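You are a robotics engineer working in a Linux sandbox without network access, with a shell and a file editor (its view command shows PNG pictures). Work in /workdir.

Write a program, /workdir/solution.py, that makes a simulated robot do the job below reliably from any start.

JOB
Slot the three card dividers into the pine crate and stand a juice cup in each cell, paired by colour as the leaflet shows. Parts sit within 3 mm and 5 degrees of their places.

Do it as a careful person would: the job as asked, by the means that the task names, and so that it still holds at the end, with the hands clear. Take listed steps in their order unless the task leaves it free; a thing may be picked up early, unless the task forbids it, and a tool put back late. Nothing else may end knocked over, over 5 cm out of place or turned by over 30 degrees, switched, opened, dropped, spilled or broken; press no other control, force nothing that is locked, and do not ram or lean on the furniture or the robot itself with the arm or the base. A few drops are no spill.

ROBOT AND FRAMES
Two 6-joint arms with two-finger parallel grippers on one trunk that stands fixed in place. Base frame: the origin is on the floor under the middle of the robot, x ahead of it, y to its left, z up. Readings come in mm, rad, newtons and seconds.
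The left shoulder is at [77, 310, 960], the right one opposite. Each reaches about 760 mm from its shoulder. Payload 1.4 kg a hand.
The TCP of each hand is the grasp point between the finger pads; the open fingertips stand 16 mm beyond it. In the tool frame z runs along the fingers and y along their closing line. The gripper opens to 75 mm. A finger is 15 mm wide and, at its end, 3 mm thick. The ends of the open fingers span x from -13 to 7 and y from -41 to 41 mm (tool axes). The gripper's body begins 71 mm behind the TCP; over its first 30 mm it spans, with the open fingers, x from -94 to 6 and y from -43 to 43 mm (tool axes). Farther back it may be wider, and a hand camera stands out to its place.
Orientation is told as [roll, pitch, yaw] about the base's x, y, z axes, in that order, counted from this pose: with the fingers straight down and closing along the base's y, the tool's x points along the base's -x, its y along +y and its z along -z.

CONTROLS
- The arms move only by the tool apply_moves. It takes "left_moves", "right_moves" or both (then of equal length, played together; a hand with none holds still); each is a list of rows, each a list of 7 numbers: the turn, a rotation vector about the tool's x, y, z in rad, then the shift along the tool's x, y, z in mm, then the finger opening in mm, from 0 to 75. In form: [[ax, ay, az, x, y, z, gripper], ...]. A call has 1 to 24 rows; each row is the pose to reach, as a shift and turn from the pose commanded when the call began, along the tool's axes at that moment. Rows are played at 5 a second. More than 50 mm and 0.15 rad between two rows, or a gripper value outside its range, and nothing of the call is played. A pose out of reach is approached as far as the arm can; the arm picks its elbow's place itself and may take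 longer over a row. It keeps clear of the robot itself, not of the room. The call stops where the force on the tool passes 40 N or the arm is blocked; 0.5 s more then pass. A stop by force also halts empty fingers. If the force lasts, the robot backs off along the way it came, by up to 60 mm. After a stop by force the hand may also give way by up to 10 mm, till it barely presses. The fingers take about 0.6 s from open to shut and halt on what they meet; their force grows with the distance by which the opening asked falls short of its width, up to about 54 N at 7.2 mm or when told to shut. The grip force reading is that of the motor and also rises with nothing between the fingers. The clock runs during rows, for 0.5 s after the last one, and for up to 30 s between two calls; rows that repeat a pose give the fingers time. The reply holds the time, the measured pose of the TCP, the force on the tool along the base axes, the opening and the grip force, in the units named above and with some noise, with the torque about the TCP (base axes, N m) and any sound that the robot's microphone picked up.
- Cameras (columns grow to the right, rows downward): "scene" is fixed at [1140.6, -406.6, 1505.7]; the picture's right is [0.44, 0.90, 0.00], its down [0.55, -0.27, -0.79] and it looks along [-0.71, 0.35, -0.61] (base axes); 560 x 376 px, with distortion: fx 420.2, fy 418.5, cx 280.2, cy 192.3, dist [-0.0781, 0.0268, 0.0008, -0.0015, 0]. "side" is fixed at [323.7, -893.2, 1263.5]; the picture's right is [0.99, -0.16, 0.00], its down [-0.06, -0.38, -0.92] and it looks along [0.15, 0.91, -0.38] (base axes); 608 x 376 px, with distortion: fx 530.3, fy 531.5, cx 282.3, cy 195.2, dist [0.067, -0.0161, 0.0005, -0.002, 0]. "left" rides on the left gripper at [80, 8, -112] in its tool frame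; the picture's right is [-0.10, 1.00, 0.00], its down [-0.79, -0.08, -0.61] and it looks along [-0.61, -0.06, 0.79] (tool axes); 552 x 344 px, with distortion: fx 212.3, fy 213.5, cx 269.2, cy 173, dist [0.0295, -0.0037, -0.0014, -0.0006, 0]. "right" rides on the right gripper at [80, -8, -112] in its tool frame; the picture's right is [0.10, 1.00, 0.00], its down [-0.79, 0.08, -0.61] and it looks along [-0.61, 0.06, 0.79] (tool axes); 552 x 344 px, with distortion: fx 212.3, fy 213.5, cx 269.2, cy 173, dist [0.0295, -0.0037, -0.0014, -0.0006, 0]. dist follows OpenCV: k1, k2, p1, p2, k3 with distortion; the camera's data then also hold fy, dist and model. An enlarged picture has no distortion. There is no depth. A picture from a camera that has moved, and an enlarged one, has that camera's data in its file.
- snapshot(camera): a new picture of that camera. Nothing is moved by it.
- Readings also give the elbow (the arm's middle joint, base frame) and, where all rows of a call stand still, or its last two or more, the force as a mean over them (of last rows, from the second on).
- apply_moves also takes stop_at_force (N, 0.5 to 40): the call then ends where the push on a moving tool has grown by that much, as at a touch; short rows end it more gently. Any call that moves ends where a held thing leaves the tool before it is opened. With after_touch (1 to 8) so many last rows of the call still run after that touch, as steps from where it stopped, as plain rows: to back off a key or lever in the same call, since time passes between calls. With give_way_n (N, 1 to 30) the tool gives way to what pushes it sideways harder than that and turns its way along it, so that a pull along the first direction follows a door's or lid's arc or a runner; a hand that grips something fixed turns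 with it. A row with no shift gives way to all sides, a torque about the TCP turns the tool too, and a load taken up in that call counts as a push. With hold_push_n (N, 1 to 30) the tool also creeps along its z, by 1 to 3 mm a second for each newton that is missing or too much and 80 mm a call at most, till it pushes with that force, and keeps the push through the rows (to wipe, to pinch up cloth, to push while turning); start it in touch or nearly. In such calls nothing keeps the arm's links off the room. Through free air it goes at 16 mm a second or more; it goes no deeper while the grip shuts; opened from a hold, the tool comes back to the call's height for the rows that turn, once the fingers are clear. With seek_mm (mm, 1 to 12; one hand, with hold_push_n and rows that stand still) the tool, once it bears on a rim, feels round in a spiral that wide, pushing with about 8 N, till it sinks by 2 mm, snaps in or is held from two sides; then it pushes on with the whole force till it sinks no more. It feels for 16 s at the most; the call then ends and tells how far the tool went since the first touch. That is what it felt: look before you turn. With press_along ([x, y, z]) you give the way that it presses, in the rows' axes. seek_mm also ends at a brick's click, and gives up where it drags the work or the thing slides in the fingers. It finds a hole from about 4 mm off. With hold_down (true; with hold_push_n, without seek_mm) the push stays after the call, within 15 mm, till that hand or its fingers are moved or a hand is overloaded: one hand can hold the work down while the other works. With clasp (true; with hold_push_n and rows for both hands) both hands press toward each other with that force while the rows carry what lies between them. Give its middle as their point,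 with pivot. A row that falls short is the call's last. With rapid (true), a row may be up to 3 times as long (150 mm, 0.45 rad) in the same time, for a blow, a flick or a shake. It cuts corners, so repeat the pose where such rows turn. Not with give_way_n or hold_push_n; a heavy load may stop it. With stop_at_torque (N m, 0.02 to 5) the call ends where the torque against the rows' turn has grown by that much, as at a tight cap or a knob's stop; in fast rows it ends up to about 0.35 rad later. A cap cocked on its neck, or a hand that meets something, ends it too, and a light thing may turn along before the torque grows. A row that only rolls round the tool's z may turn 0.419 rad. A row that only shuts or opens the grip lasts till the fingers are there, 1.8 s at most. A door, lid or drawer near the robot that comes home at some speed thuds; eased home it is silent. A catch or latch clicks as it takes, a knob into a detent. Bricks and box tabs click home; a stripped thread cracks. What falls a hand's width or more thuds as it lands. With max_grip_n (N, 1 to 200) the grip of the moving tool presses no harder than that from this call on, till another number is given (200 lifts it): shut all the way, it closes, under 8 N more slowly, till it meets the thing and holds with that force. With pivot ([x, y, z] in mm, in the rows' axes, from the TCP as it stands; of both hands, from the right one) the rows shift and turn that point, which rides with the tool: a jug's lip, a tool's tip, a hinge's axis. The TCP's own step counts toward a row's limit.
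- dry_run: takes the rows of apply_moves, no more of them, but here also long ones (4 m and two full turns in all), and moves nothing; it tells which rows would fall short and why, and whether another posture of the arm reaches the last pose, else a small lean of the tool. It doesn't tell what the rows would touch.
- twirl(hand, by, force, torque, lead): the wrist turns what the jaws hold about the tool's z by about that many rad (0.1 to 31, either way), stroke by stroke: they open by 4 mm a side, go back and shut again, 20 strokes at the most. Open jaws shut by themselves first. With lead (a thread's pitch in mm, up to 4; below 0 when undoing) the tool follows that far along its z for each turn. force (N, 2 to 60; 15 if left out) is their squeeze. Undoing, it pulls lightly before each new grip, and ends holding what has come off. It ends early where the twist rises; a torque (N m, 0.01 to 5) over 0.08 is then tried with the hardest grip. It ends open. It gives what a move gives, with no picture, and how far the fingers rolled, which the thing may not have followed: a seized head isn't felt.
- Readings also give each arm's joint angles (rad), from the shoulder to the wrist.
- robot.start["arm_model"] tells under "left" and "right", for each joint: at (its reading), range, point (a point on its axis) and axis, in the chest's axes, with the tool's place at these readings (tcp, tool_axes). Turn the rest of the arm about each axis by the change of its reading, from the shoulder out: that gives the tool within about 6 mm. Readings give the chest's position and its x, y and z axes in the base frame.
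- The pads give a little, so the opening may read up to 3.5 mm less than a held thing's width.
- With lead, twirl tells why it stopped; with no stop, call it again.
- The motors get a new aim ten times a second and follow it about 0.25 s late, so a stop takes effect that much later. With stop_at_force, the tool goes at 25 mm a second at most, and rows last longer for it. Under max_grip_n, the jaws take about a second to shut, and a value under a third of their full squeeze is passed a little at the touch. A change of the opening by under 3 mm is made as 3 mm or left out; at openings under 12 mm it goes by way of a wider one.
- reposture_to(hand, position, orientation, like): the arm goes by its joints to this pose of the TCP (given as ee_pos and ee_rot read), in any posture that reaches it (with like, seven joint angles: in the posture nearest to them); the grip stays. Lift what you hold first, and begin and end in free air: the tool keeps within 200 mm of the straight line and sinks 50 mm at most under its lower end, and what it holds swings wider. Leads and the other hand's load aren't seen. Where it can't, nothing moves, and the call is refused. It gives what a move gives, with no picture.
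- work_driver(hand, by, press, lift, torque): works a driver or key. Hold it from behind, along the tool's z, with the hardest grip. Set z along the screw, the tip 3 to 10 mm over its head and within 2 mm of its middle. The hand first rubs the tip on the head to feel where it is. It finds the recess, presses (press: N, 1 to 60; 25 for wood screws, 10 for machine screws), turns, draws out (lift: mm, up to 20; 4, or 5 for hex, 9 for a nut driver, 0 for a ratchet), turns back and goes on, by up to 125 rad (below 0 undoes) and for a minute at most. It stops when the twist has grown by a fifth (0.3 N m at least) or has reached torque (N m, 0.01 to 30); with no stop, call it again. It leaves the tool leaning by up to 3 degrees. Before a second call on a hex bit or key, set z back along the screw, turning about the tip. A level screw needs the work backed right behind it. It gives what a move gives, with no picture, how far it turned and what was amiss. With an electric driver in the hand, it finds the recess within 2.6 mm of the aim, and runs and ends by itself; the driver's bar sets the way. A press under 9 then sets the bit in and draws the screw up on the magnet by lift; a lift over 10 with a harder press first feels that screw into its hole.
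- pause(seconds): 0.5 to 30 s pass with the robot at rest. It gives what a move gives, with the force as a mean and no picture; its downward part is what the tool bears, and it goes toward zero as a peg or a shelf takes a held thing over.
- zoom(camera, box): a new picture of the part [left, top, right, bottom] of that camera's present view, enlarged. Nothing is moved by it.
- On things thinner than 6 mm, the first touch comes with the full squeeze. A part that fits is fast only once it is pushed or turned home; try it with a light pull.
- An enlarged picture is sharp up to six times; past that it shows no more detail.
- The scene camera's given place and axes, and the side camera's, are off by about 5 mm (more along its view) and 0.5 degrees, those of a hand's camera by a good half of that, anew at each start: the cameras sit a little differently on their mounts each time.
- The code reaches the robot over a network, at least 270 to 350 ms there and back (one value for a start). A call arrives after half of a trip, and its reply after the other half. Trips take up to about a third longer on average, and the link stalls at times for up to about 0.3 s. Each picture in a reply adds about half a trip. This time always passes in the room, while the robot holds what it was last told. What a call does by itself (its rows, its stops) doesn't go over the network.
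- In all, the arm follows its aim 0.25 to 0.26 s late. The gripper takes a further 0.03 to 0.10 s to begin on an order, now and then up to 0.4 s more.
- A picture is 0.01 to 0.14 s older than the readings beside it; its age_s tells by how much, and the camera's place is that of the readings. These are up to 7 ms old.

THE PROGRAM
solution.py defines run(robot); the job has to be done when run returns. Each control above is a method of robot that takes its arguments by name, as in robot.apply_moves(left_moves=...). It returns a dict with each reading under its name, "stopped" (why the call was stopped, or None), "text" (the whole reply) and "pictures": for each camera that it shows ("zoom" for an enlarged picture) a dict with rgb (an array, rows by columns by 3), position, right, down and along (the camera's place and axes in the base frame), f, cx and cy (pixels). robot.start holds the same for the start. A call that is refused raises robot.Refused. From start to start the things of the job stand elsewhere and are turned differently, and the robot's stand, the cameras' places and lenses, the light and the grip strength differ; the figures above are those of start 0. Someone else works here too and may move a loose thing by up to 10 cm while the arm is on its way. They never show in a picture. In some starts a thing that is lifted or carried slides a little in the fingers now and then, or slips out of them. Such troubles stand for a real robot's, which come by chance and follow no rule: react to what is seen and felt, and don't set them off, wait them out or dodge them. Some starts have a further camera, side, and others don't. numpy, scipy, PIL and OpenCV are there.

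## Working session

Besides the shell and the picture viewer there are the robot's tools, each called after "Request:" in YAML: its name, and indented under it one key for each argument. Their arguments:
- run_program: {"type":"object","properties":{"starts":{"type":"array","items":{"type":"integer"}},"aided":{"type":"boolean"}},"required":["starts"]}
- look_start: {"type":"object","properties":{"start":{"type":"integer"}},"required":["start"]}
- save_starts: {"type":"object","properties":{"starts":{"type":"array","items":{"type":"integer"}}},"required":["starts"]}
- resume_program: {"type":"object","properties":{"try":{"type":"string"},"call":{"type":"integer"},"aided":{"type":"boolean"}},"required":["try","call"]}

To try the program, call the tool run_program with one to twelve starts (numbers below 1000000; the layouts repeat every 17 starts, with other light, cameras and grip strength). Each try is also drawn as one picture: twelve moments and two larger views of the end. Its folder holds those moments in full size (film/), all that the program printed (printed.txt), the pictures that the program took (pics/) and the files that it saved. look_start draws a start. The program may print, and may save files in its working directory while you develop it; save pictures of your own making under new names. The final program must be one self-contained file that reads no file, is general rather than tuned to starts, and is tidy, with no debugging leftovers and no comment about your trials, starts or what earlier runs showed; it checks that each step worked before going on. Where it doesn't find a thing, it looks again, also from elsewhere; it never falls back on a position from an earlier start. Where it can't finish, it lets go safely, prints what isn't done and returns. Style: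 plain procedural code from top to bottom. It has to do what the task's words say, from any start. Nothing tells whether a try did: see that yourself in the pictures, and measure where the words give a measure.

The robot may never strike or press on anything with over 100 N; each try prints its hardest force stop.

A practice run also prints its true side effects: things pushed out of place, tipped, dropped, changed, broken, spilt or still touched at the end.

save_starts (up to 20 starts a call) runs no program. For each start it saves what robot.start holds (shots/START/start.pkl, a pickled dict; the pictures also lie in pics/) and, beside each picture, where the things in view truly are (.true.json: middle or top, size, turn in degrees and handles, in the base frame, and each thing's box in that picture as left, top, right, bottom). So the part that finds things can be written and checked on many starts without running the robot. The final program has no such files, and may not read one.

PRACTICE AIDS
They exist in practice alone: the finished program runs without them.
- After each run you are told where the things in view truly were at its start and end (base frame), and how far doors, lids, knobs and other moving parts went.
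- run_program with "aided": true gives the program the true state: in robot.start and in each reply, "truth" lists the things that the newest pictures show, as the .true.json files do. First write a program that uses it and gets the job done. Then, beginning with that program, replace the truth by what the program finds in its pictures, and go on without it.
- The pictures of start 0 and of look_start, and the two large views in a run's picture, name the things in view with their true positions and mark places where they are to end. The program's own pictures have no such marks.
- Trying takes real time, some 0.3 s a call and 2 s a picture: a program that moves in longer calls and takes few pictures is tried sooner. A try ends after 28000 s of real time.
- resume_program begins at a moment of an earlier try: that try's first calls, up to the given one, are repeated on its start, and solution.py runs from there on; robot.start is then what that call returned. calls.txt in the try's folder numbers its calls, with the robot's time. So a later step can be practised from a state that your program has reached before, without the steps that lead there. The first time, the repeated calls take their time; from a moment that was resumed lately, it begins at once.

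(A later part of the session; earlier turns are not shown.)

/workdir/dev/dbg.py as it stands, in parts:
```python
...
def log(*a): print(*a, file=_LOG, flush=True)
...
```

```bash
cd /workdir && cat dev/tools.py | head -60; cat dev/ed.py; cat mont.py; sed -n 108,142p dev/p2_vis.py
```

```text
import sys,json,pickle,glob,time,os
sys.path.insert(0,'/workdir')
from mont import mont
def load_parts(g,*names):
    for n in names: exec(compile(open(f'/workdir/dev/{n}.py').read(),n,'exec'),g)
load_parts(globals(),*[os.path.basename(f)[:-3] for f in sorted(glob.glob('/workdir/dev/p[1-9]_*.py'))])
np.set_printoptions(suppress=True,precision=2,linewidth=200)
def loadpic(f):
    p=json.load(open(f[:-4]+'.json')); p['rgb']=cv2.imread(f)[:,:,::-1].copy(); return p
def draw(view,items,im=None,sc=1,col=(255,255,0),spacing=4):
    if im is None: im=cv2.resize(view['rgb'][:,:,::-1].copy(),None,fx=sc,fy=sc,interpolation=cv2.INTER_CUBIC)
    for k,(b,T) in enumerate(items):
        P,_=outline(view,b,T,items[:k]+items[k+1:],spacing)
        for u in (pixels_of(view,carry(T,P))+.5)*sc-.5:
            cv2.circle(im,(int(round(u[0])),int(round(u[1]))),0,col,-1)
    return im
def ray_to(view,u,T,axis,val):
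    c=inverse(T)@view['pose']; d=c[:3,:3]@np.r_[(np.array(u)-view['centre'])/view['focal'],1]
    return c[:3,3]+d*(val-c[axis,3])/d[axis]

def relog(v):
    v=dict(v); v.pop('edges',None); v.pop('colours',None); v['log']=cv2.GaussianBlur(np.log(v['rgb'].astype(np.float32)+20),(0,0),0.7); return v
def sub(f,a,b,n=1):
    s=open(f).read(); assert s.count(a)>=1,(f,a); open(f,'w').write(s.replace(a,b) if n==0 else s.replace(a,b,n))
def between(f,a,b,new):
    s=open(f).read(); i=s.index(a); j=s.index(b,i) if b else len(s); open(f,'w').write(s[:i]+new+s[j:])
import sys,cv2,numpy as np
def mont(fs,out,cols=3,scale=1.0,label=True):
    ims=[]
    for f in fs:
        im=cv2.imread(f) if isinstance(f,str) else f
        if scale!=1: im=cv2.resize(im,None,fx=scale,fy=scale,interpolation=cv2.INTER_CUBIC if scale>1 else cv2.INTER_AREA)
        if label and isinstance(f,str): cv2.putText(im,f.split('/')[-1][:-4],(3,12),0,0.45,(255,0,255),1)
        ims.append(im)
    H=max(i.shape[0] for i in ims); W=max(i.shape[1] for i in ims)
    rows=(len(ims)+cols-1)//cols
    M=np.zeros((rows*H,min(cols,len(ims))*W,3),np.uint8)
    for k,im in enumerate(ims): M[k//cols*H:k//cols*H+im.shape[0],k%cols*W:k%cols*W+im.shape[1]]=im
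    cv2.imwrite(out,M)
if __name__=='__main__':
    mont(sys.argv[3:],'v/a.png',int(sys.argv[1]),float(sys.argv[2]))

def crispness(fine, broad):
    """How far a colour gradient stands out from its smooth surroundings, from 0 to 1."""
    size = np.sqrt((fine * fine).sum(-1)) + 1e-6
    excess = np.maximum(size - 0.8 * np.maximum((broad * fine).sum(-1), 0) / size, 0)
    return excess / (excess + 0.03), excess


def nearest_edges(view, spots, along, normal, reach):
    """Distance along each normal to the likeliest edge, and that edge's strength."""
    steps = np.arange(-np.ceil(reach) - 6, np.ceil(reach) + 6.1, 0.5)
    grid = spots[:, None, None] + normal[:, None, None] * steps[None, :, None, None] \
        + along[:, None, None] * np.linspace(-0.36, 0.36, 5)[None, None, :, None]
    grid = grid.astype(np.float32).reshape(len(spots), -1, 2)
    profile = cv2.remap(view["log"], grid[..., 0], grid[..., 1], cv2.INTER_LINEAR,
                        borderMode=cv2.BORDER_REPLICATE).reshape(len(spots), len(steps), 5, 3).mean(2)
    fine = gaussian_filter1d(profile, 1.0, axis=1, order=1) * 2
    strength, size = crispness(fine, gaussian_filter1d(fine, 6.0, axis=1))
    peak = (size >= np.roll(size, 1, 1)) & (size > np.roll(size, -1, 1)) & (np.abs(steps) <= reach + 0.5)
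    merit = peak * strength * np.exp(-0.5 * (steps / (0.7 * reach)) ** 2)
    best = np.clip(merit.argmax(1), 1, len(steps) - 2)
    rows = np.arange(len(spots))
    before, at, after = (size[rows, best + k] for k in (-1, 0, 1))
    fraction = np.clip((before - after) / np.minimum(2 * (before - 2 * at + after), -1e-9), -0.5, 0.5)
    return steps[best] + fraction / 2, strength[rows, best] * peak[rows, best]


def refine(views, body, frame, expected, spread, others=(), reaches=(3.0, 2.0, 1.5, 1.0)):
    """Lays the body's edges on the pictures' edges. Gives the pose, its covariance,
    the match from 0 to 1 and the number of edge points in view."""
    stiffness = np.linalg.inv(spread)
    finest = min(view["focal"][0] for view in views)
    for reach in reaches:
        found = []
        for view in views:
```

```bash
cd /workdir && d=runs/017_start19; python3 mont.py 2 1.5 $d/f349.jpg $d/f350.jpg $d/f352.jpg $d/f353.jpg
```

```text
(no output)
```

View /workdir/v/a.png

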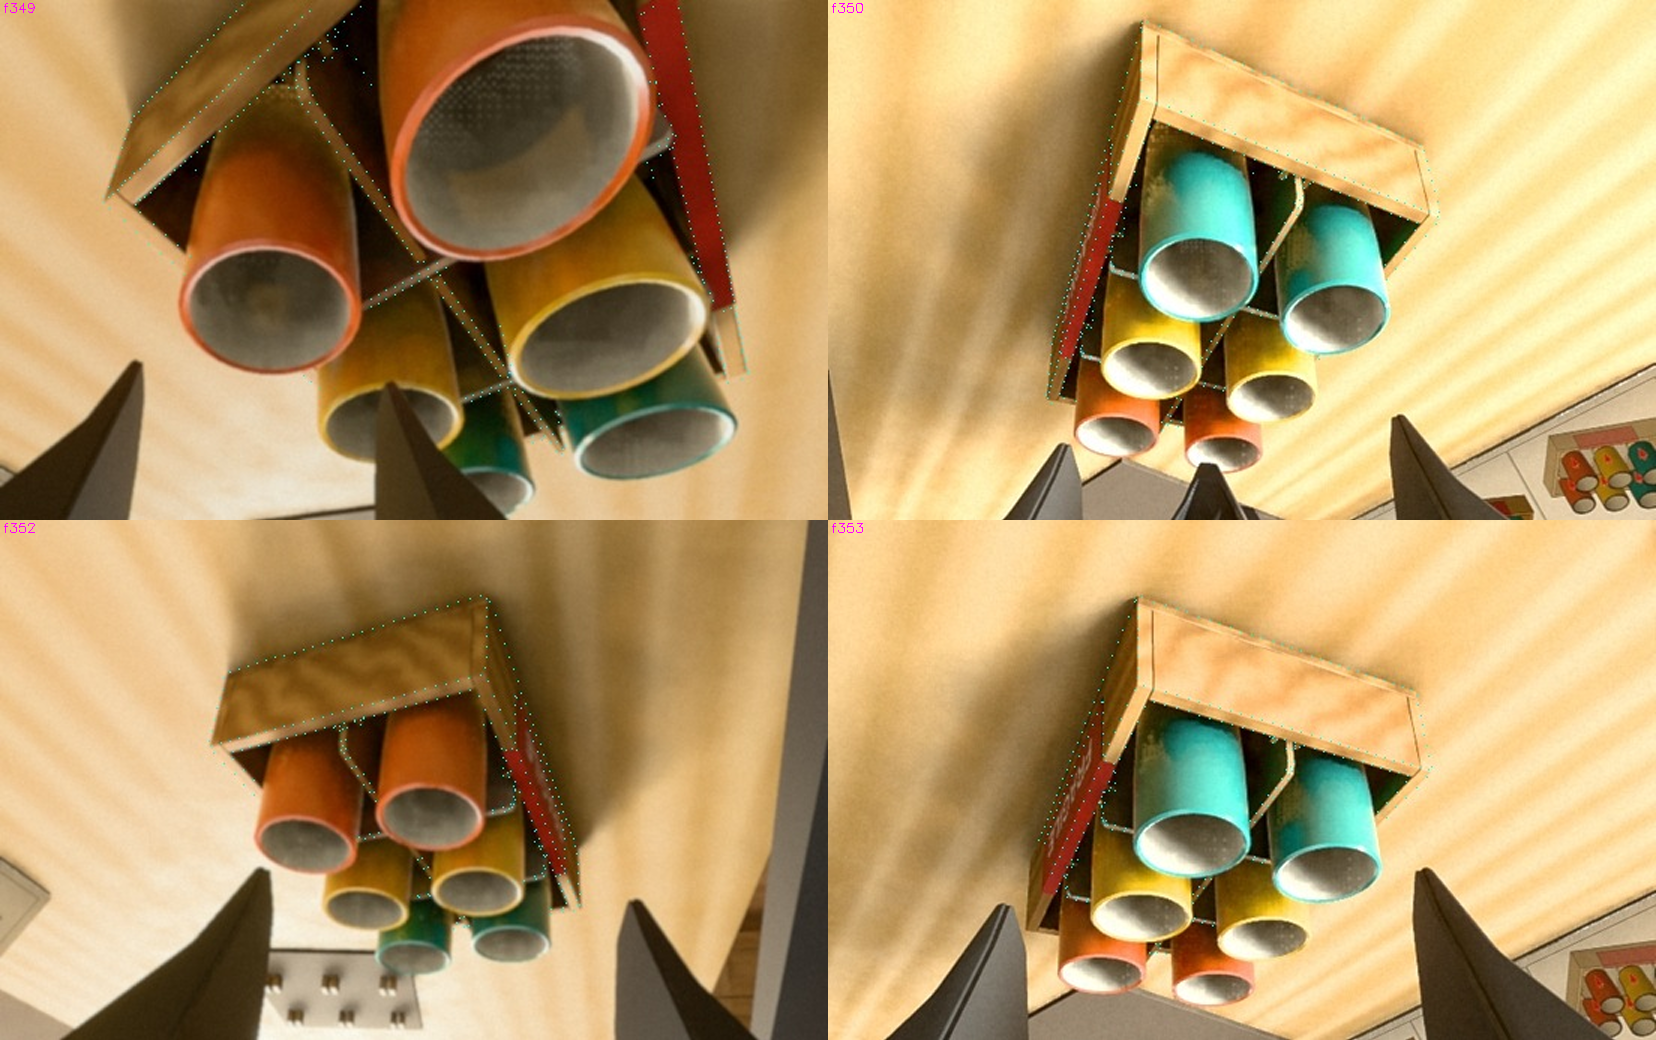

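```bash
cd /workdir && d=runs/017_start19; python3 - <<'E'
import cv2,numpy as np
d='runs/017_start19/'
a=cv2.imread(d+'f353.jpg')[40:300,120:420]; b=cv2.imread(d+'f352.jpg')[40:300,120:420]
cv2.imwrite('v/a.png',cv2.resize(np.hstack([a,b]),None,fx=3,fy=3,interpolation=cv2.INTER_CUBIC))
E
```

```text
(no output)
```

View /workdir/v/a.png

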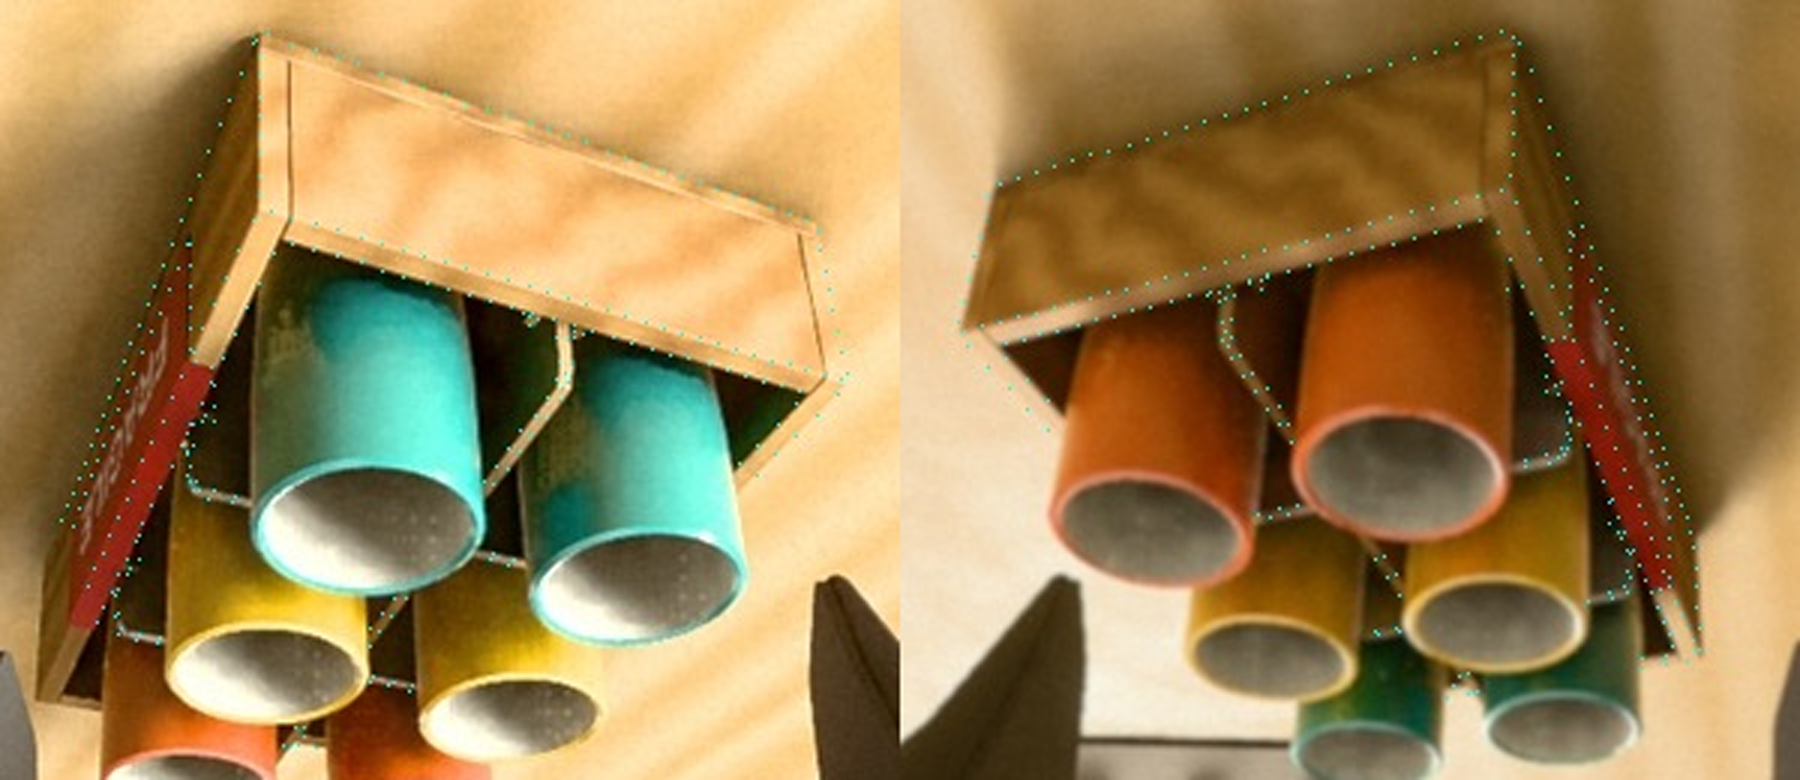

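```bash
cd /workdir && sed -n '880,924p' runs/017_start19/log.txt | cut -c1-150 | grep -v 'sight left'; cat runs/017_start19/pics/1101_zoom.json; echo; cat dev/t_graze.py | head -30
```

```text
  jaws right 0.0 -> 51.3 c1010 grip 8.0 F[-1.7 -1.5  0.3]
    home c1014 True miss[-0.  -0.1 -0.2 -0.5 -0.4 -0.1] reach127
      f319 c1015 m0.52 col0.15 n237 d[ 0.1 -0.  -0.3][1.  1.7 0.4]
    sight right crate OK (363,2,740 y-90.1) tool(393,-68,828 h45 t15) slant[-2.1  2.4 -0. ] lift-4.7
      f320 c1016 m0.66 col0.25 n230 d[0.3 0.2 0.2][-4.1  8.9  0.3]
      f321 c1016 m0.81 col0.00 n61 d[-0.3  0.9 -0.1][-2.7 -3.1  0.2]
  gauge (72.2,32.6,7.0 r[ -1.4   0.4 135. ]) grip(20.4,-3.9,78.2 r[  -0.4 -164.3   -0.4]) F[ 2.8  2.2 -0.9] op51.3
    home c1025 True miss[ 0.1  0.5  0.2  2.8  0.1 -0.1] reach130
      f322 c1026 m0.51 col0.12 n246 d[0.  0.2 0.2][-1.4 -1.5  0.4]
    sight right crate OK (362,3,740 y-89.9) tool(396,-64,829 h45 t16) slant[-2.3  2.6 -0. ] lift-5.0
      f323 c1027 m0.64 col0.23 n251 d[-0. -0. -0.][-0.  -0.1 -0.1]
      f324 c1027 m0.80 col0.00 n66 d[-0.  1.  0.][-1.3  0.  -0.1]
  gauge (68.8,37.0,7.9 r[ -0.8   0.2 135.1]) grip(21.7,-3.9,77.9 r[  -0.4 -163.3   -0.4]) F[ 0.1  0.9 -0.2] op51.3
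    home c1030 True miss[-0.1 -0.2  0.2  0.1  0.4 -0.4] reach135
      f325 c1031 m0.51 col0.14 n237 d[-0.1  0.4 -0.1][-0.7 -0.3  0.5]
    sight right crate OK (362,3,740 y-90.0) tool(393,-65,828 h45 t16) slant[-2.7  2.7  0. ] lift-5.0
      f326 c1032 m0.67 col0.23 n249 d[-0. -0. -0.][ 0.1 -0.   0. ]
      f327 c1032 m0.79 col0.00 n65 d[-0.   0.1 -0. ][-0.2 -0.1  0.2]
  gauge (70.4,34.9,7.3 r[ -0.8  -0.4 135.2]) grip(21.9,-4.0,77.7 r[  -0.4 -163.2   -0.4]) F[3.4 2.2 0.7] op51.3
    home c1035 True miss[ 0.2  0.3  0.  -0.2 -0.2  0.1] reach136
      f328 c1036 m0.51 col0.15 n248 d[-0.1  0.1 -0.2][0.9 1.  0.3]
    sight right crate OK (363,2,740 y-90.2) tool(392,-65,828 h45 t17) slant[-2.8  2.7 -0. ] lift-5.1
      f329 c1037 m0.65 col0.23 n250 d[ 0. -0. -0.][ 0.  0. -0.]
      f330 c1037 m0.80 col0.00 n63 d[0.1 0.4 0. ][-0.5  0.1 -0. ]
  gauge (67.8,33.1,7.3 r[ -0.1   0.2 135.3]) grip(22.4,-3.9,77.6 r[  -0.4 -162.8   -0.3]) F[ 0.4 -0.7 -1.7] op51.3
    home c1041 True miss[ 0.1 -0.1 -0.1 -0.5 -0.4  0.1] reach138
      f331 c1042 m0.50 col0.15 n244 d[ 0.2 -0.3  0.1][ 1.   0.5 -0.1]
    sight right crate OK (363,1,740 y-90.2) tool(393,-66,828 h45 t17) slant[-2.4  2.6  0. ] lift-5.5
      f332 c1043 m0.65 col0.24 n250 d[-0.  0. -0.][-0.  -0.  -0.1]
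      f333 c1043 m0.80 col0.00 n62 d[ 0.   0.1 -0. ][-0.2  0.   0.1]
  gauge (68.2,32.6,7.0 r[  0.1   0.7 135. ]) grip(22.6,-3.9,77.4 r[  -0.4 -162.7   -0.3]) F[ 2.5  2.  -0.6] op51.3
    home c1051 True miss[-0.4 -0.   0.   0.3  0.2 -0. ] reach138
      f334 c1052 m0.50 col0.14 n244 d[0.1 0.3 0.1][-1.4 -1.   0.4]
    sight right crate OK (362,2,740 y-90.1) tool(394,-66,828 h45 t17) slant[-2.6  2.8  0. ] lift-5.6
      f335 c1053 m0.65 col0.24 n249 d[-0. -0. -0.][ 0. -0. -0.]
      f336 c1053 m0.80 col0.00 n65 d[0. 0. 0.][ 0.  -0.  -0.1]
  gauge (70.9,36.2,7.6 r[ -0.5  -0.5 134.9]) grip(22.6,-3.9,77.5 r[  -0.4 -162.7   -0.3]) F[-1.7 -0.6 -0.3] op51.3
    home c1055 True miss[-0.  -0.1 -0.1  0.   0.2 -0.2] reach139
withdraw c1055 106.0 holds True

from tools import *
import random
fs=sorted(glob.glob('/workdir/runs/0*/f*.pkl')); random.seed(0)
by={}
for f in fs:
    r=f.split('/')[3][:3]; by.setdefault(r,[]).append(f)
print({k:len(v) for k,v in by.items()})
res={}
random.shuffle(fs)
for f in fs[:330]:
    try: d=pickle.load(open(f,'rb'))
    except Exception as e: continue
    if not d['spreads'] or 'dots' not in d['body'] or d['fit']['match']<0.42: continue
    b=d['body']; kind=('cup' if b.get('round') else 'card' if len(b['solids'])<5 else 'flat')+str(len(d['views']))
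    if len(res.get(kind,[]))>=40: continue
    try:
        views=[relog(v) for v in d['views']]; out=[]
        for g in (0.0,0.018):
            hidden.__defaults__=(0.25,g); out.append(refine(views,b,d['fit']['pose'],d['expected'],d['spreads'][0],d['others'],(1.8,1.3,1.0,1.0)))
    except Exception as e: continue
    t=twist_between(out[0]['pose'],out[1]['pose'])
    res.setdefault(kind,[]).append([out[0]['match'],out[1]['match'],out[0]['count'],out[1]['count'],np.degrees(np.linalg.norm(t[:3])),np.linalg.norm(t[3:])])
for k,v in res.items(): print(k,len(v),np.mean(v,0),np.max(v,0)[4:])cat: runs/017_start19/pics/1101_zoom.json: No such file or directory
```

```bash
cd /workdir && cat > dev/s_gain.py <<'E'
import sys,glob,re,numpy as np
np.set_printoptions(suppress=True,precision=2,linewidth=200)
from scipy.spatial.transform import Rotation as R
def P(l):
    m=re.search(r'\(([-\d.]+),([-\d.]+),([-\d.]+) r\[([^\]]*)\]',l)
    if not m: return None
    p=np.array([float(m.group(i)) for i in (1,2,3)]); r=R.from_rotvec(np.radians([float(x) for x in m.group(4).split()]))
    return p,p+r.apply([0,0,44])
def seat(p): return np.array([69*np.round(p[0]/69),34.5*np.sign(p[1])])
A=[];REL=[]
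for d in sorted(glob.glob(f'runs/{sys.argv[1]}_*')):
    prev=None;k=0;on=False;a=[];rel=[]
    for l in open(d+'/log.txt'):
        if l.startswith('take_cup'): on=True
        if not on: continue
        if re.match(r'(stand_cup|adjust|check|withdraw|take_)',l): prev=None;k=0
        if l.startswith('  gauge') and P(l) and P(l)[0][2]<15:
            p=P(l)
            if prev is not None: a.append([k,*(prev[1][:2]-seat(p[0])),*(p[1][:2]-seat(p[0])),prev[0][2],p[0][2]])
            prev=p;k+=1
        if l.startswith('  inspect') and prev is not None and P(l):
            p=P(l); rel.append([*(p[1]-prev[1])[:2],*(p[0]-prev[0])[:2],*(p[1]-prev[0])[:2],*(p[1][:2]-seat(p[0])),prev[0][2]]); prev=None
    a=np.array(a).reshape(-1,7); rel=np.array(rel); A.append(a); REL.append(rel)
    x=a[:,1:3].ravel(); y=a[:,3:5].ravel()
    print(d[-8:],len(a),'slope %.2f'%(x@y/(x@x)),'rms before %.2f after %.2f'%(x.std(),y.std()),'recoil mid',rel[:,:2].mean(0),rel[:,:2].std(0),'end',rel[:,6:8].mean(0),rel[:,6:8].std(0))
a=np.concatenate(A); rel=np.concatenate(REL)
for name,s in (('first',a[:,0]==1),('later',a[:,0]>1)):
    for lo,hi in ((0,2),(2,3.5),(3.5,20)):
        t=s&(np.hypot(a[:,1],a[:,2])>=lo)&(np.hypot(a[:,1],a[:,2])<hi)
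        x=a[t,1:3].ravel(); y=a[t,3:5].ravel(); g=x@y/(x@x); print(name,lo,hi,t.sum(),'slope %.2f'%g,'res %.2f'%(y-g*x).std(), 'after %.2f'%y.std())
print('recoil mid-mid, foot-foot, mid-foot, end',rel.mean(0),rel.std(0))
E
python3 dev/s_gain.py 017; ls runs/017_start19/pics | sort -n | tail -8
```

```text
_start17 8 slope 0.11 rms before 1.12 after 1.06 recoil mid [-0.04  0.12] [0.57 0.39] end [0.12 0.28] [0.73 0.43]
_start18 11 slope 0.14 rms before 1.11 after 0.91 recoil mid [0.   0.06] [1.01 0.75] end [-0.09  0.5 ] [1.4  1.12]
_start19 34 slope 0.31 rms before 1.45 after 1.16 recoil mid [0.03 0.12] [0.83 0.81] end [0.42 0.15] [1.06 0.94]
_start20 8 slope 0.27 rms before 1.03 after 0.59 recoil mid [0.06 0.03] [0.7 0.6] end [-0.08  0.17] [0.43 0.98]
_start21 12 slope 0.28 rms before 1.36 after 1.01 recoil mid [ 0.53 -0.17] [0.67 0.34] end [0.64 0.26] [0.92 0.69]
_start22 4 slope -0.24 rms before 0.80 after 0.51 recoil mid [ 0.49 -0.37] [0.47 0.34] end [ 0.01 -0.17] [0.66 0.68]
_start23 22 slope 0.26 rms before 1.48 after 1.23 recoil mid [0.85 0.06] [1.2  0.57] end [ 0.69 -0.  ] [1.16 0.9 ]
_start24 6 slope -0.33 rms before 1.31 after 0.73 recoil mid [-0.08  0.03] [0.2  0.25] end [0.17 0.24] [0.3 0.6]
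_start25 8 slope 0.26 rms before 1.67 after 0.78 recoil mid [-0.22  0.01] [0.39 0.41] end [ 0.14 -0.31] [0.67 0.81]
_start26 11 slope 0.38 rms before 1.34 after 1.08 recoil mid [ 0.34 -0.58] [0.47 0.41] end [ 0.06 -0.61] [0.71 0.68]
_start27 8 slope 0.02 rms before 1.70 after 1.35 recoil mid [-0.19 -0.04] [0.54 0.51] end [0.19 0.12] [0.97 0.62]
_start33 12 slope 0.12 rms before 1.12 after 0.81 recoil mid [ 0.43 -0.15] [0.65 0.93] end [0.09 0.07] [0.71 1.13]
first 0 2 46 slope 0.19 res 0.83 after 0.85
first 2 3.5 28 slope 0.34 res 1.13 after 1.16
first 3.5 20 4 slope 0.26 res 0.94 after 1.07
later 0 2 36 slope 0.24 res 1.04 after 1.07
later 2 3.5 29 slope 0.14 res 1.12 after 1.13
later 3.5 20 1 slope -0.14 res 0.09 after 0.44
recoil mid-mid, foot-foot, mid-foot, end [ 0.21 -0.05  0.21 -0.18  0.11 -0.    0.23  0.07  7.41] [0.82 0.63 0.85 0.72 0.87 0.65 0.95 0.9  0.66]
1162_zoom.json
1162_zoom.png
1163_zoom.json
1163_zoom.png
1169_zoom.json
1169_zoom.png
1170_zoom.json
1170_zoom.png
```

```bash
cd /workdir && ls runs/017_start19 | grep -v '^f[0-9]'; cat > dev/truth017.txt <<'E'
17 334 -2 -90 300 66 369 66 300 -1 370 -3 370 -72 301 -71
18 362 14 -89 326 83 395 83 328 14 398 14 399 -53 329 -56
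20 342 14 -87 305 81 373 84 309 13 378 15 380 -52 313 -56
21 338 3 -92 308 73 376 69 306 5 374 2 370 -68 302 -63
27 349 6 -83 307 70 375 77 315 2 383 9 391 -59 324 -67
33 360 -14 -89 325 55 393 55 327 -15 396 -13 396 -81 329 -83
19 361 -4 -89 325 63 395 65 326 -5 398 -4 399 -72 328 -76
22 342 -1 -90 307 69 377 67 309 0 376 0 376 -70 308 -68
23 360 -2 -88 323 65 391 67 327 -6 396 -1 398 -69 330 -72
24 346 4 -89 310 71 379 72 311 2 381 4 382 -65 314 -66
25 352 -1 -87 313 67 382 68 318 -2 386 0 390 -67 321 -72
26 358 22 -87 320 88 389 92 324 23 393 25 395 -44 328 -47
E
cat > dev/s_true.py <<'E'
import sys,glob,re,numpy as np
np.set_printoptions(suppress=True,precision=1,linewidth=200,sign=' ',floatmode='fixed')
from scipy.spatial.transform import Rotation as R
def P(l,h=44):
    m=re.search(r'\(([-\d.]+),([-\d.]+),([-\d.]+) r\[([^\]]*)\]',l)
    if not m: return None
    p=np.array([float(m.group(i)) for i in (1,2,3)]); r=R.from_rotvec(np.radians([float(x) for x in m.group(4).split()]))
    return p+r.apply([0,0,h])
def cell(p): return (int(np.round(p[0]/69)),int(np.sign(p[1])))
def off(p): c=cell(p); return p[:2]-[69*c[0],34.5*c[1]]
CS=[(x,y) for x in (-1,0,1) for y in (-1,1)]
def truth(run):
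    T={}
    for l in open(f'/workdir/dev/truth{run}.txt'):
        v=np.array(l.split(),float); q=R.from_euler('z',-v[3],degrees=True).apply(np.c_[v[4:].reshape(6,2)-v[1:3],np.zeros(6)])
        t={cell(p):off(p) for p in q}; T[int(v[0])]=np.array([t[c] for c in CS])
    return T
def logged(run,s,h):
    rel={};chk={};mode=None
    for l in open(f'/workdir/runs/{run}_start{s}/log.txt'):
        if re.match('stand_cup|adjust_cup',l): mode=rel
        if l.startswith('check'): mode=chk
        if l.startswith('  inspect') and mode is not None and P(l) is not None: p=P(l,h); mode[cell(p)]=off(p)
    return [np.array([m.get(c,(np.nan,np.nan)) for c in CS]) for m in (rel,chk)]
if __name__=='__main__':
    run=sys.argv[1]; T=truth(run)
    for s,t in T.items():
        r,c=logged(run,s,44); print(s,'true',np.hypot(*t.T),'rel-t',(r-t).mean(0),(r-t).std(0),'chk-t',(c-t).mean(0),(c-t).std(0))
    np.set_printoptions(precision=2)
    t=np.concatenate(list(T.values())); print('truth',t.mean(0),t.std(0))
    for h in (0,44,66,88):
        L=[logged(run,s,h) for s in T]; r=np.concatenate([l[0] for l in L]); c=np.concatenate([l[1] for l in L])
        print(h,'rel',(r-t).mean(0),(r-t).std(0),'chk',(c-t).mean(0),(c-t).std(0),'avg',((c+r)/2-t).std(0),'r-c',(r-c).mean(0),(r-c).std(0))
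E
python3 dev/s_true.py 017
```

```text
calls.txt
film
film.png
log.txt
pics
printed.txt
solution.py
17 true [ 1.1  1.1  1.1  1.8  1.5  1.8] rel-t [-0.4 -0.7] [ 0.4  0.5] chk-t [-0.6 -0.7] [ 0.3  0.4]
18 true [ 0.7  0.7  0.8  1.6  0.5  1.9] rel-t [ 0.0 -0.2] [ 0.6  0.4] chk-t [ 0.1 -0.0] [ 0.6  0.5]
20 true [ 1.1  0.7  1.7  1.7  2.0  1.1] rel-t [-0.1 -0.6] [ 0.5  0.3] chk-t [-0.1 -0.5] [ 0.5  0.3]
21 true [ 2.1  2.1  2.6  1.5  2.0  0.8] rel-t [ 0.5 -1.1] [ 0.4  0.3] chk-t [ 0.6 -1.0] [ 0.5  0.2]
27 true [ 0.7  1.7  0.3  1.2  0.9  1.0] rel-t [-0.2 -0.1] [ 0.3  0.3] chk-t [-1.1 -0.3] [ 0.3  0.4]
33 true [ 0.9  0.7  1.5  1.6  2.4  1.4] rel-t [ 0.5 -0.8] [ 0.5  0.4] chk-t [ 0.3 -0.8] [ 0.6  0.6]
19 true [ 1.4  0.9  0.6  2.6  2.4  2.3] rel-t [-0.0 -0.6] [ 0.9  1.1] chk-t [-1.4 -0.7] [ 0.4  1.0]
22 true [ 1.1  1.1  1.8  1.1  2.1  0.5] rel-t [ 0.7 -0.3] [ 0.4  0.3] chk-t [ 0.4 -0.3] [ 0.4  0.3]
23 true [ 0.8  1.6  3.2  1.5  2.1  1.3] rel-t [-0.4 -0.3] [ 0.4  0.3] chk-t [-1.3 -0.7] [ 0.5  0.5]
24 true [ 1.4  1.6  1.5  0.8  1.4  0.7] rel-t [-0.8  0.1] [ 0.4  0.5] chk-t [-0.9 -0.0] [ 0.5  0.5]
25 true [ 1.3  1.9  0.9  0.9  0.3  1.1] rel-t [ 0.2 -0.2] [ 0.4  0.5] chk-t [ 0.6 -0.2] [ 0.5  0.5]
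26 true [ 1.1  0.7  2.8  1.3  1.9  1.5] rel-t [ 0.7 -0.6] [ 0.8  0.3] chk-t [ 0.5 -0.7] [ 0.8  0.6]
truth [ 0.13  0.56] [ 1.07  0.91]
0 rel [ 0.11 -0.58] [ 0.87  0.73] chk [-0.19 -0.64] [ 1.15  0.83] avg [ 0.91  0.72] r-c [ 0.30  0.06] [ 0.89  0.63]
44 rel [ 0.06 -0.45] [ 0.70  0.57] chk [-0.23 -0.49] [ 0.89  0.61] avg [ 0.73  0.54] r-c [ 0.29  0.04] [ 0.65  0.47]
66 rel [ 0.03 -0.38] [ 0.64  0.52] chk [-0.25 -0.41] [ 0.82  0.52] avg [ 0.67  0.48] r-c [ 0.28  0.03] [ 0.59  0.42]
88 rel [ 0.01 -0.32] [ 0.61  0.49] chk [-0.27 -0.34] [ 0.80  0.47] avg [ 0.65  0.44] r-c [ 0.28  0.02] [ 0.60  0.39]
```

```bash
cd /workdir && cat > dev/s_rec.py <<'E'
import sys; sys.path.insert(0,'dev')
from s_true import *
np.set_printoptions(precision=2)
rows=[]
for run in sys.argv[1:]:
  for d in sorted(glob.glob(f'runs/{run}_*')):
    prev=None;on=False
    for l in open(d+'/log.txt'):
        if l.startswith('take_cup'): on=True
        if not on: continue
        if re.match(r'(stand_cup|adjust|check|withdraw|take_cup)',l): prev=None; adj=l.startswith('adjust')
        if l.startswith('  gauge') and P(l) is not None and P(l,0)[2]<15: prev=l
        if l.startswith('  inspect') and prev and P(l) is not None:
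            F=[float(x) for x in re.search(r'F\[([^\]]*)\]',prev).group(1).split()]
            g=[float(x) for x in re.search(r'grip\(([^ ]*) ',prev).group(1).split(',')]
            end=P(l,88); rows.append([int(d.split('start')[1]),adj,*cell(end),*(end-P(prev,0))[:2],*(P(prev,88)-P(prev,0))[:2],P(prev,0)[2],*F,g[1],float(prev.split('op')[-1]),*off(end),*off(P(prev,0))]); prev=None
a=np.array(rows); print(len(a))
for h in (0,22,44,66,88): r=a[:,4:6]-a[:,6:8]*h/88; print(h,r.mean(0),r.std(0))
r=a[:,4:6]-a[:,6:8]*0.4
c,s=np.cos(np.radians(135)),np.sin(np.radians(135)); u=np.c_[r@[c,s],r@[-s,c]]
print('along heading / along closing',u.mean(0),u.std(0))
for lo,hi in ((0,6.6),(6.6,7.2),(7.2,7.8),(7.8,12)):
    t=(a[:,8]>=lo)&(a[:,8]<hi); print('z',lo,hi,t.sum(),u[t].mean(0),u[t].std(0))
for name,k in (('adj',1),('cx',2),('cy',3),('z',8),('Fx',9),('Fy',10),('Fz',11),('gy',12),('op',13)):
    print(name,np.array([np.corrcoef(a[:,k],u[:,j])[0,1] for j in (0,1)]))
for s in np.unique(a[:,0]): t=a[:,0]==s; print(int(s),t.sum(),u[t].mean(0),u[t].std(0),np.round(u[t,1],1))
E
python3 dev/s_rec.py 017; python3 dev/s_rec.py 010
```

```text
97
0 [ 0.02  0.17] [ 0.97  0.67]
22 [ 0.07  0.15] [ 0.95  0.66]
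44 [ 0.12  0.12] [ 0.93  0.65]
66 [ 0.16  0.09] [ 0.93  0.66]
88 [ 0.21  0.07] [ 0.93  0.69]
along heading / along closing [ 0.02 -0.16] [ 0.98  0.59]
z 0 6.6 8 [-0.47 -0.32] [ 0.28  0.54]
z 6.6 7.2 24 [ 0.02 -0.04] [ 1.08  0.49]
z 7.2 7.8 43 [ 0.15 -0.26] [ 1.04  0.63]
z 7.8 12 22 [-0.05 -0.05] [ 0.81  0.57]
adj [-0.06 -0.33]
cx [ 0.58  0.29]
cy [-0.11  0.12]
z [ 0.02  0.03]
Fx [-0.02 -0.02]
Fy [ 0.05 -0.02]
Fz [-0.10 -0.00]
gy [-0.24  0.02]
op [ 0.14  0.08]
17 6 [ 0.35 -0.16] [ 0.72  0.36] [ 0.00 -0.50 -0.30 -0.40 -0.40  0.60]
18 10 [ 0.23 -0.09] [ 1.19  0.57] [ 0.50  0.00 -1.10 -0.50 -0.10 -0.80  0.80  0.40 -0.30  0.10]
19 13 [ 0.37 -0.24] [ 1.12  0.58] [ 1.00  0.20 -0.20 -0.20 -0.40 -1.00 -0.50  0.40 -0.20 -0.40 -1.40  0.10 -0.70]
20 7 [ 0.13  0.06] [ 1.07  0.43] [-0.20  0.70 -0.40 -0.30  0.40 -0.20  0.50]
21 7 [-0.29 -0.31] [ 0.75  0.50] [-0.70 -0.10  0.40 -0.60 -1.20  0.10 -0.00]
22 6 [-0.54 -0.08] [ 0.61  0.25] [-0.10 -0.30 -0.10  0.00 -0.40  0.40]
23 12 [-0.24 -0.77] [ 0.94  0.89] [-0.20  0.70 -1.60 -0.80 -0.90  0.40 -0.30 -0.80 -1.70 -0.80 -2.70 -0.50]
24 6 [ 0.20 -0.02] [ 0.38  0.11] [-0.00  0.20 -0.20 -0.00  0.00 -0.10]
25 7 [ 0.18  0.15] [ 0.82  0.25] [ 0.10 -0.40  0.20  0.20  0.50  0.10  0.30]
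26 7 [-0.56  0.11] [ 0.70  0.34] [ 0.30 -0.00  0.60 -0.50 -0.20  0.30  0.30]
27 7 [ 0.20  0.13] [ 0.89  0.38] [ 0.40  0.00  0.30  0.00  0.40  0.40 -0.70]
33 9 [ 0.03 -0.20] [ 1.08  0.57] [-0.40  0.20 -0.80 -0.00  1.00 -0.90 -0.60  0.30 -0.40]
78
0 [ 0.26  0.01] [ 0.92  0.64]
22 [ 0.28 -0.00] [ 0.91  0.62]
44 [ 0.30 -0.01] [ 0.90  0.61]
66 [ 0.32 -0.01] [ 0.90  0.62]
88 [ 0.34 -0.02] [ 0.92  0.64]
along heading / along closing [-0.21 -0.21] [ 0.98  0.49]
z 0 6.6 4 [-1.20 -0.37] [ 0.54  0.22]
z 6.6 7.2 24 [-0.28 -0.14] [ 1.15  0.47]
z 7.2 7.8 27 [-0.25 -0.27] [ 0.83  0.57]
z 7.8 12 23 [ 0.07 -0.18] [ 0.86  0.41]
adj [ 0.01 -0.10]
cx [ 0.45  0.31]
cy [-0.16 -0.02]
z [ 0.21  0.02]
Fx [ 0.01  0.12]
Fy [ 0.05  0.22]
Fz [-0.06 -0.06]
gy [-0.01 -0.22]
op [-0.16 -0.13]
2 6 [ 0.10 -0.17] [ 0.40  0.73] [ 1.20 -1.10 -0.10 -0.00 -0.80 -0.20]
3 10 [-0.49 -0.20] [ 1.44  0.51] [ 0.40 -0.10 -0.50 -0.40 -0.30  0.00 -0.10 -1.40 -0.00  0.50]
5 6 [-0.00 -0.19] [ 0.69  0.38] [-0.70  0.10  0.30 -0.00 -0.60 -0.10]
6 6 [-0.41 -0.37] [ 0.60  0.47] [ 0.00 -0.00 -0.80 -1.00 -0.70  0.20]
7 6 [ 0.32 -0.04] [ 0.66  0.39] [-0.20 -0.40 -0.30 -0.40  0.30  0.70]
8 12 [-1.02 -0.37] [ 0.86  0.50] [-0.60  0.30 -0.60 -0.10 -0.40  0.40 -1.10 -0.90 -0.60  0.00  0.20 -1.00]
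11 7 [-0.31 -0.07] [ 0.34  0.23] [-0.10  0.10  0.00 -0.40 -0.30  0.30 -0.20]
12 6 [-0.19 -0.34] [ 0.89  0.32] [-0.40 -0.60 -0.60 -0.50 -0.20  0.30]
13 6 [ 0.19  0.10] [ 0.83  0.39] [-0.50  0.70 -0.20 -0.10  0.50  0.10]
14 7 [ 0.35 -0.51] [ 1.08  0.45] [-0.90  0.10 -0.40 -0.90 -0.60 -1.00  0.20]
15 6 [ 0.04  0.09] [ 0.78  0.35] [ 0.60 -0.10  0.10 -0.30 -0.20  0.50]
```

```bash
cd /workdir && cat >> dev/s_rec.py <<'E'
print()
res=[]
for c in CS:
    t=(a[:,2]==c[0])&(a[:,3]==c[1]); print(c,t.sum(),u[t].mean(0),u[t].std(0),'xy',r[t].mean(0)); res.append(u[t]-u[t].mean(0))
print(np.concatenate(res).std(0))
E
python3 dev/s_rec.py 017 010 | tail -7; grep -n -B8 'inspect' runs/017_start23/log.txt | sed -n '/c8[0-9][0-9]/,$p' | cut -c1-140 | head -60
```

```text
(-1, -1) 28 [-0.62 -0.40] [ 0.56  0.45] xy [ 0.73 -0.16]
(-1, 1) 30 [-0.65 -0.22] [ 0.51  0.43] xy [ 0.61 -0.31]
(0, -1) 31 [-0.19 -0.33] [ 1.01  0.69] xy [ 0.37  0.10]
(0, 1) 26 [-0.31 -0.34] [ 0.74  0.46] xy [ 0.46  0.02]
(1, -1) 29 [ 0.94  0.09] [ 0.85  0.46] xy [-0.72  0.60]
(1, 1) 31 [ 0.30  0.08] [ 1.01  0.48] xy [-0.27  0.16]
[ 0.81  0.51]
684-      f245 c808 m0.63 col0.00 n71 d[-0.  -0.2 -0. ][ 0.1 -0.1  0.2]
685-  gauge (-0.6,35.1,8.5 r[  0.1  -0.3 135. ]) grip(22.3,-1.0,80.4 r[  -0.1 -164.2   -0.9]) F[-2.6 -2.7 -1.6] op50.2
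686-  jaws right 63.0 -> 63.3 c809 grip 0.0 F[0.5 1.5 0. ]
687-      f246 c811 m0.51 col0.05 n241 d[0.5 0.1 0.1][-0.2  0.7  0.7]
688-    sight right crate OK (363,4,740 y-91.2) tool(399,4,874 h44 t16) slant[-1.1 -0.1  0. ] lift0.4
689-      f247 c812 m0.69 col0.23 n252 d[ 0.  0. -0.][ 0.   0.  -0.1]
690-    sight left crate OK (369,2,740 y-86.3) tool(309,210,981 h-65 t27) slant[2.8 0.  0. ] lift-1.3
691-      f248 c812 m0.66 col0.00 n108 d[ 0.5  0.6 -0.2][-0.1 -0.8  0.2]
692:  inspect (0.6,35.0,6.2 r[ -0.5   0.9 134.8])
--
711-      f254 c838 m0.67 col0.00 n71 d[ 0.8 -0.7 -0. ][-0.2 -0.4 -0.5]
712-  gauge (-1.2,-35.0,6.3 r[  1.3   0.8 135.1]) grip(19.9,1.9,78.9 r[   0.4 -165.2    1.7]) F[ 1.9  2.2 -0.1] op50.5
713-  jaws right 63.0 -> 62.5 c839 grip 0.1 F[ 2.9  2.9 -1.1]
714-      f255 c841 m0.53 col0.22 n308 d[-0.1  0.1 -0. ][0.6 1.  0.5]
715-    sight right crate OK (365,-1,740 y-91.4) tool(329,-2,871 h44 t15) slant[-1.5  0.  -0. ] lift0.7
716-      f256 c842 m0.68 col0.25 n269 d[-0.  0. -0.][ 0.  -0.  -0.1]
717-    sight left crate OK (369,3,740 y-86.4) tool(247,226,979 h-71 t27) slant[ 2.8 -0.2 -0. ] lift-1.8
718-      f257 c842 m0.63 col0.00 n114 d[-0.1  0.3  0.1][-1.1 -0.3  0.7]
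719:  inspect (1.0,-35.1,6.7 r[ -0.4   0.1 135.1])
720-check_cups c842 [] t=2423
721-      f258 c847 m0.59 col0.25 n210 d[-1.2 -0.4  0.1][ 3.1  4.2 -7.7]
722-    sight right crate OK (374,-2,740 y-91.3) tool(265,-215,983 h65 t28) slant[-1.5 -1.2  0. ] lift4.7
723-      f259 c848 m0.71 col0.25 n246 d[ 0.2 -0.1 -0.2][ 1.5 -0.9  0.8]
724-    sight left crate OK (368,2,740 y-86.6) tool(266,212,981 h-65 t27) slant[ 2.8 -0.  -0. ] lift-1.7
725-      f260 c848 m0.57 col0.00 n81 d[ 0.1 -0.1  0. ][ 1.  -0.8  0.1]
726:  inspect (-68.7,35.2,8.0 r[ -0.2  -0.5 135. ])
727-      f261 c848 m0.57 col0.00 n82 d[ 0.2 -0.1  0. ][0.2 0.4 0. ]
728:  inspect (67.3,34.1,6.8 r[ -0.7   0.6 135. ])
729-      f262 c848 m0.62 col0.00 n111 d[ 0.  0. -0.][ 0.1 -0.  -0. ]
730:  inspect (-68.6,-35.0,7.7 r[ -0.3  -0.1 135. ])
731-      f263 c848 m0.54 col0.00 n108 d[ 0.1 -0.1 -0. ][ 0.2  0.3 -0. ]
732:  inspect (67.8,-33.9,6.6 r[ -0.1   0.8 135. ])
733-      f264 c848 m0.63 col0.00 n96 d[ 0.3 -0.4 -0. ][1.1 2.3 1.1]
734:  inspect (-1.8,34.1,7.4 r[  0.1   1.1 134.8])
735-      f265 c848 m0.64 col0.00 n112 d[ 1.2 -0.8  0. ][2.2 3.1 0.6]
736:  inspect (-2.8,-35.8,7.2 r[  1.2   1.1 135.1])
--
755-      f271 c879 m0.65 col0.00 n73 d[-0.9 -0.3 -0. ][ 0.3 -0.9 -0.3]
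756-  gauge (-0.1,-33.7,7.3 r[ -0.2  -1.3 135.5]) grip(17.6,-0.9,80.6 r[  -0.3 -165.3   -1.1]) F[0.3 0.  0.3] op50.9
757-  jaws right 63.0 -> 62.8 c880 grip 0.0 F[-0.5  0.   1.4]
758-      f272 c882 m0.54 col0.22 n307 d[0.1 0.1 0. ][-0.1  0.4  0.5]
759-    sight right crate OK (363,-0,740 y-91.3) tool(326,-1,871 h44 t14) slant[-1.4  0.  -0. ] lift1.3
760-      f273 c883 m0.70 col0.27 n257 d[-0. -0.  0.][-0.   0.1  0.1]
761-    sight left crate OK (367,2,740 y-86.6) tool(240,211,979 h-65 t27) slant[ 2.8 -0.   0. ] lift-2.1
762-      f274 c883 m0.61 col0.00 n113 d[ 0.3 -0.1  0. ][-0.6 -2.   0.4]
763:  inspect (1.9,-33.5,6.4 r[  0.2   0.4 135. ])
764-check_cups c883 [] t=2540
765-      f275 c888 m0.58 col0.25 n207 d[-1.4 -0.1  0.4][ 2.8  3.4 -6.1]
766-    sight right crate OK (373,-3,740 y-90.9) tool(263,-214,983 h65 t27) slant[-1.9 -1.3 -0. ] lift4.7
767-      f276 c889 m0.71 col0.24 n253 d[ 0.  -0.   0.3][-0.6  1.5 -0. ]
768-    sight left crate OK (369,3,740 y-86.4) tool(263,212,981 h-65 t27) slant[ 2.8 -0.  -0. ] lift-1.8
769-      f277 c889 m0.58 col0.00 n78 d[-1.   0.1  0. ][-0.2 -2.9 -0.7]
770:  inspect (-66.5,37.1,7.3 r[ -0.8  -1.7 135. ])
771-      f278 c889 m0.61 col0.00 n83 d[ 0.2 -0.1  0. ][0.2 0.4 0. ]
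772:  inspect (66.9,34.0,6.9 r[ -0.5   0.9 135. ])
773-      f279 c889 m0.59 col0.00 n111 d[0.1 0.  0. ][-0.5 -0.2 -0.4]
774:  inspect (-68.1,-35.2,7.3 r[ -0.3  -0.  135. ])
775-      f280 c889 m0.57 col0.00 n108 d[ 0.1 -0.1  0. ][0.3 0.2 0.2]
776:  inspect (67.4,-33.9,6.8 r[  0.1   0.8 135. ])
777-      f281 c889 m0.66 col0.00 n96 d[-0.  0. -0.][-0.1 -0.4 -0.2]
```

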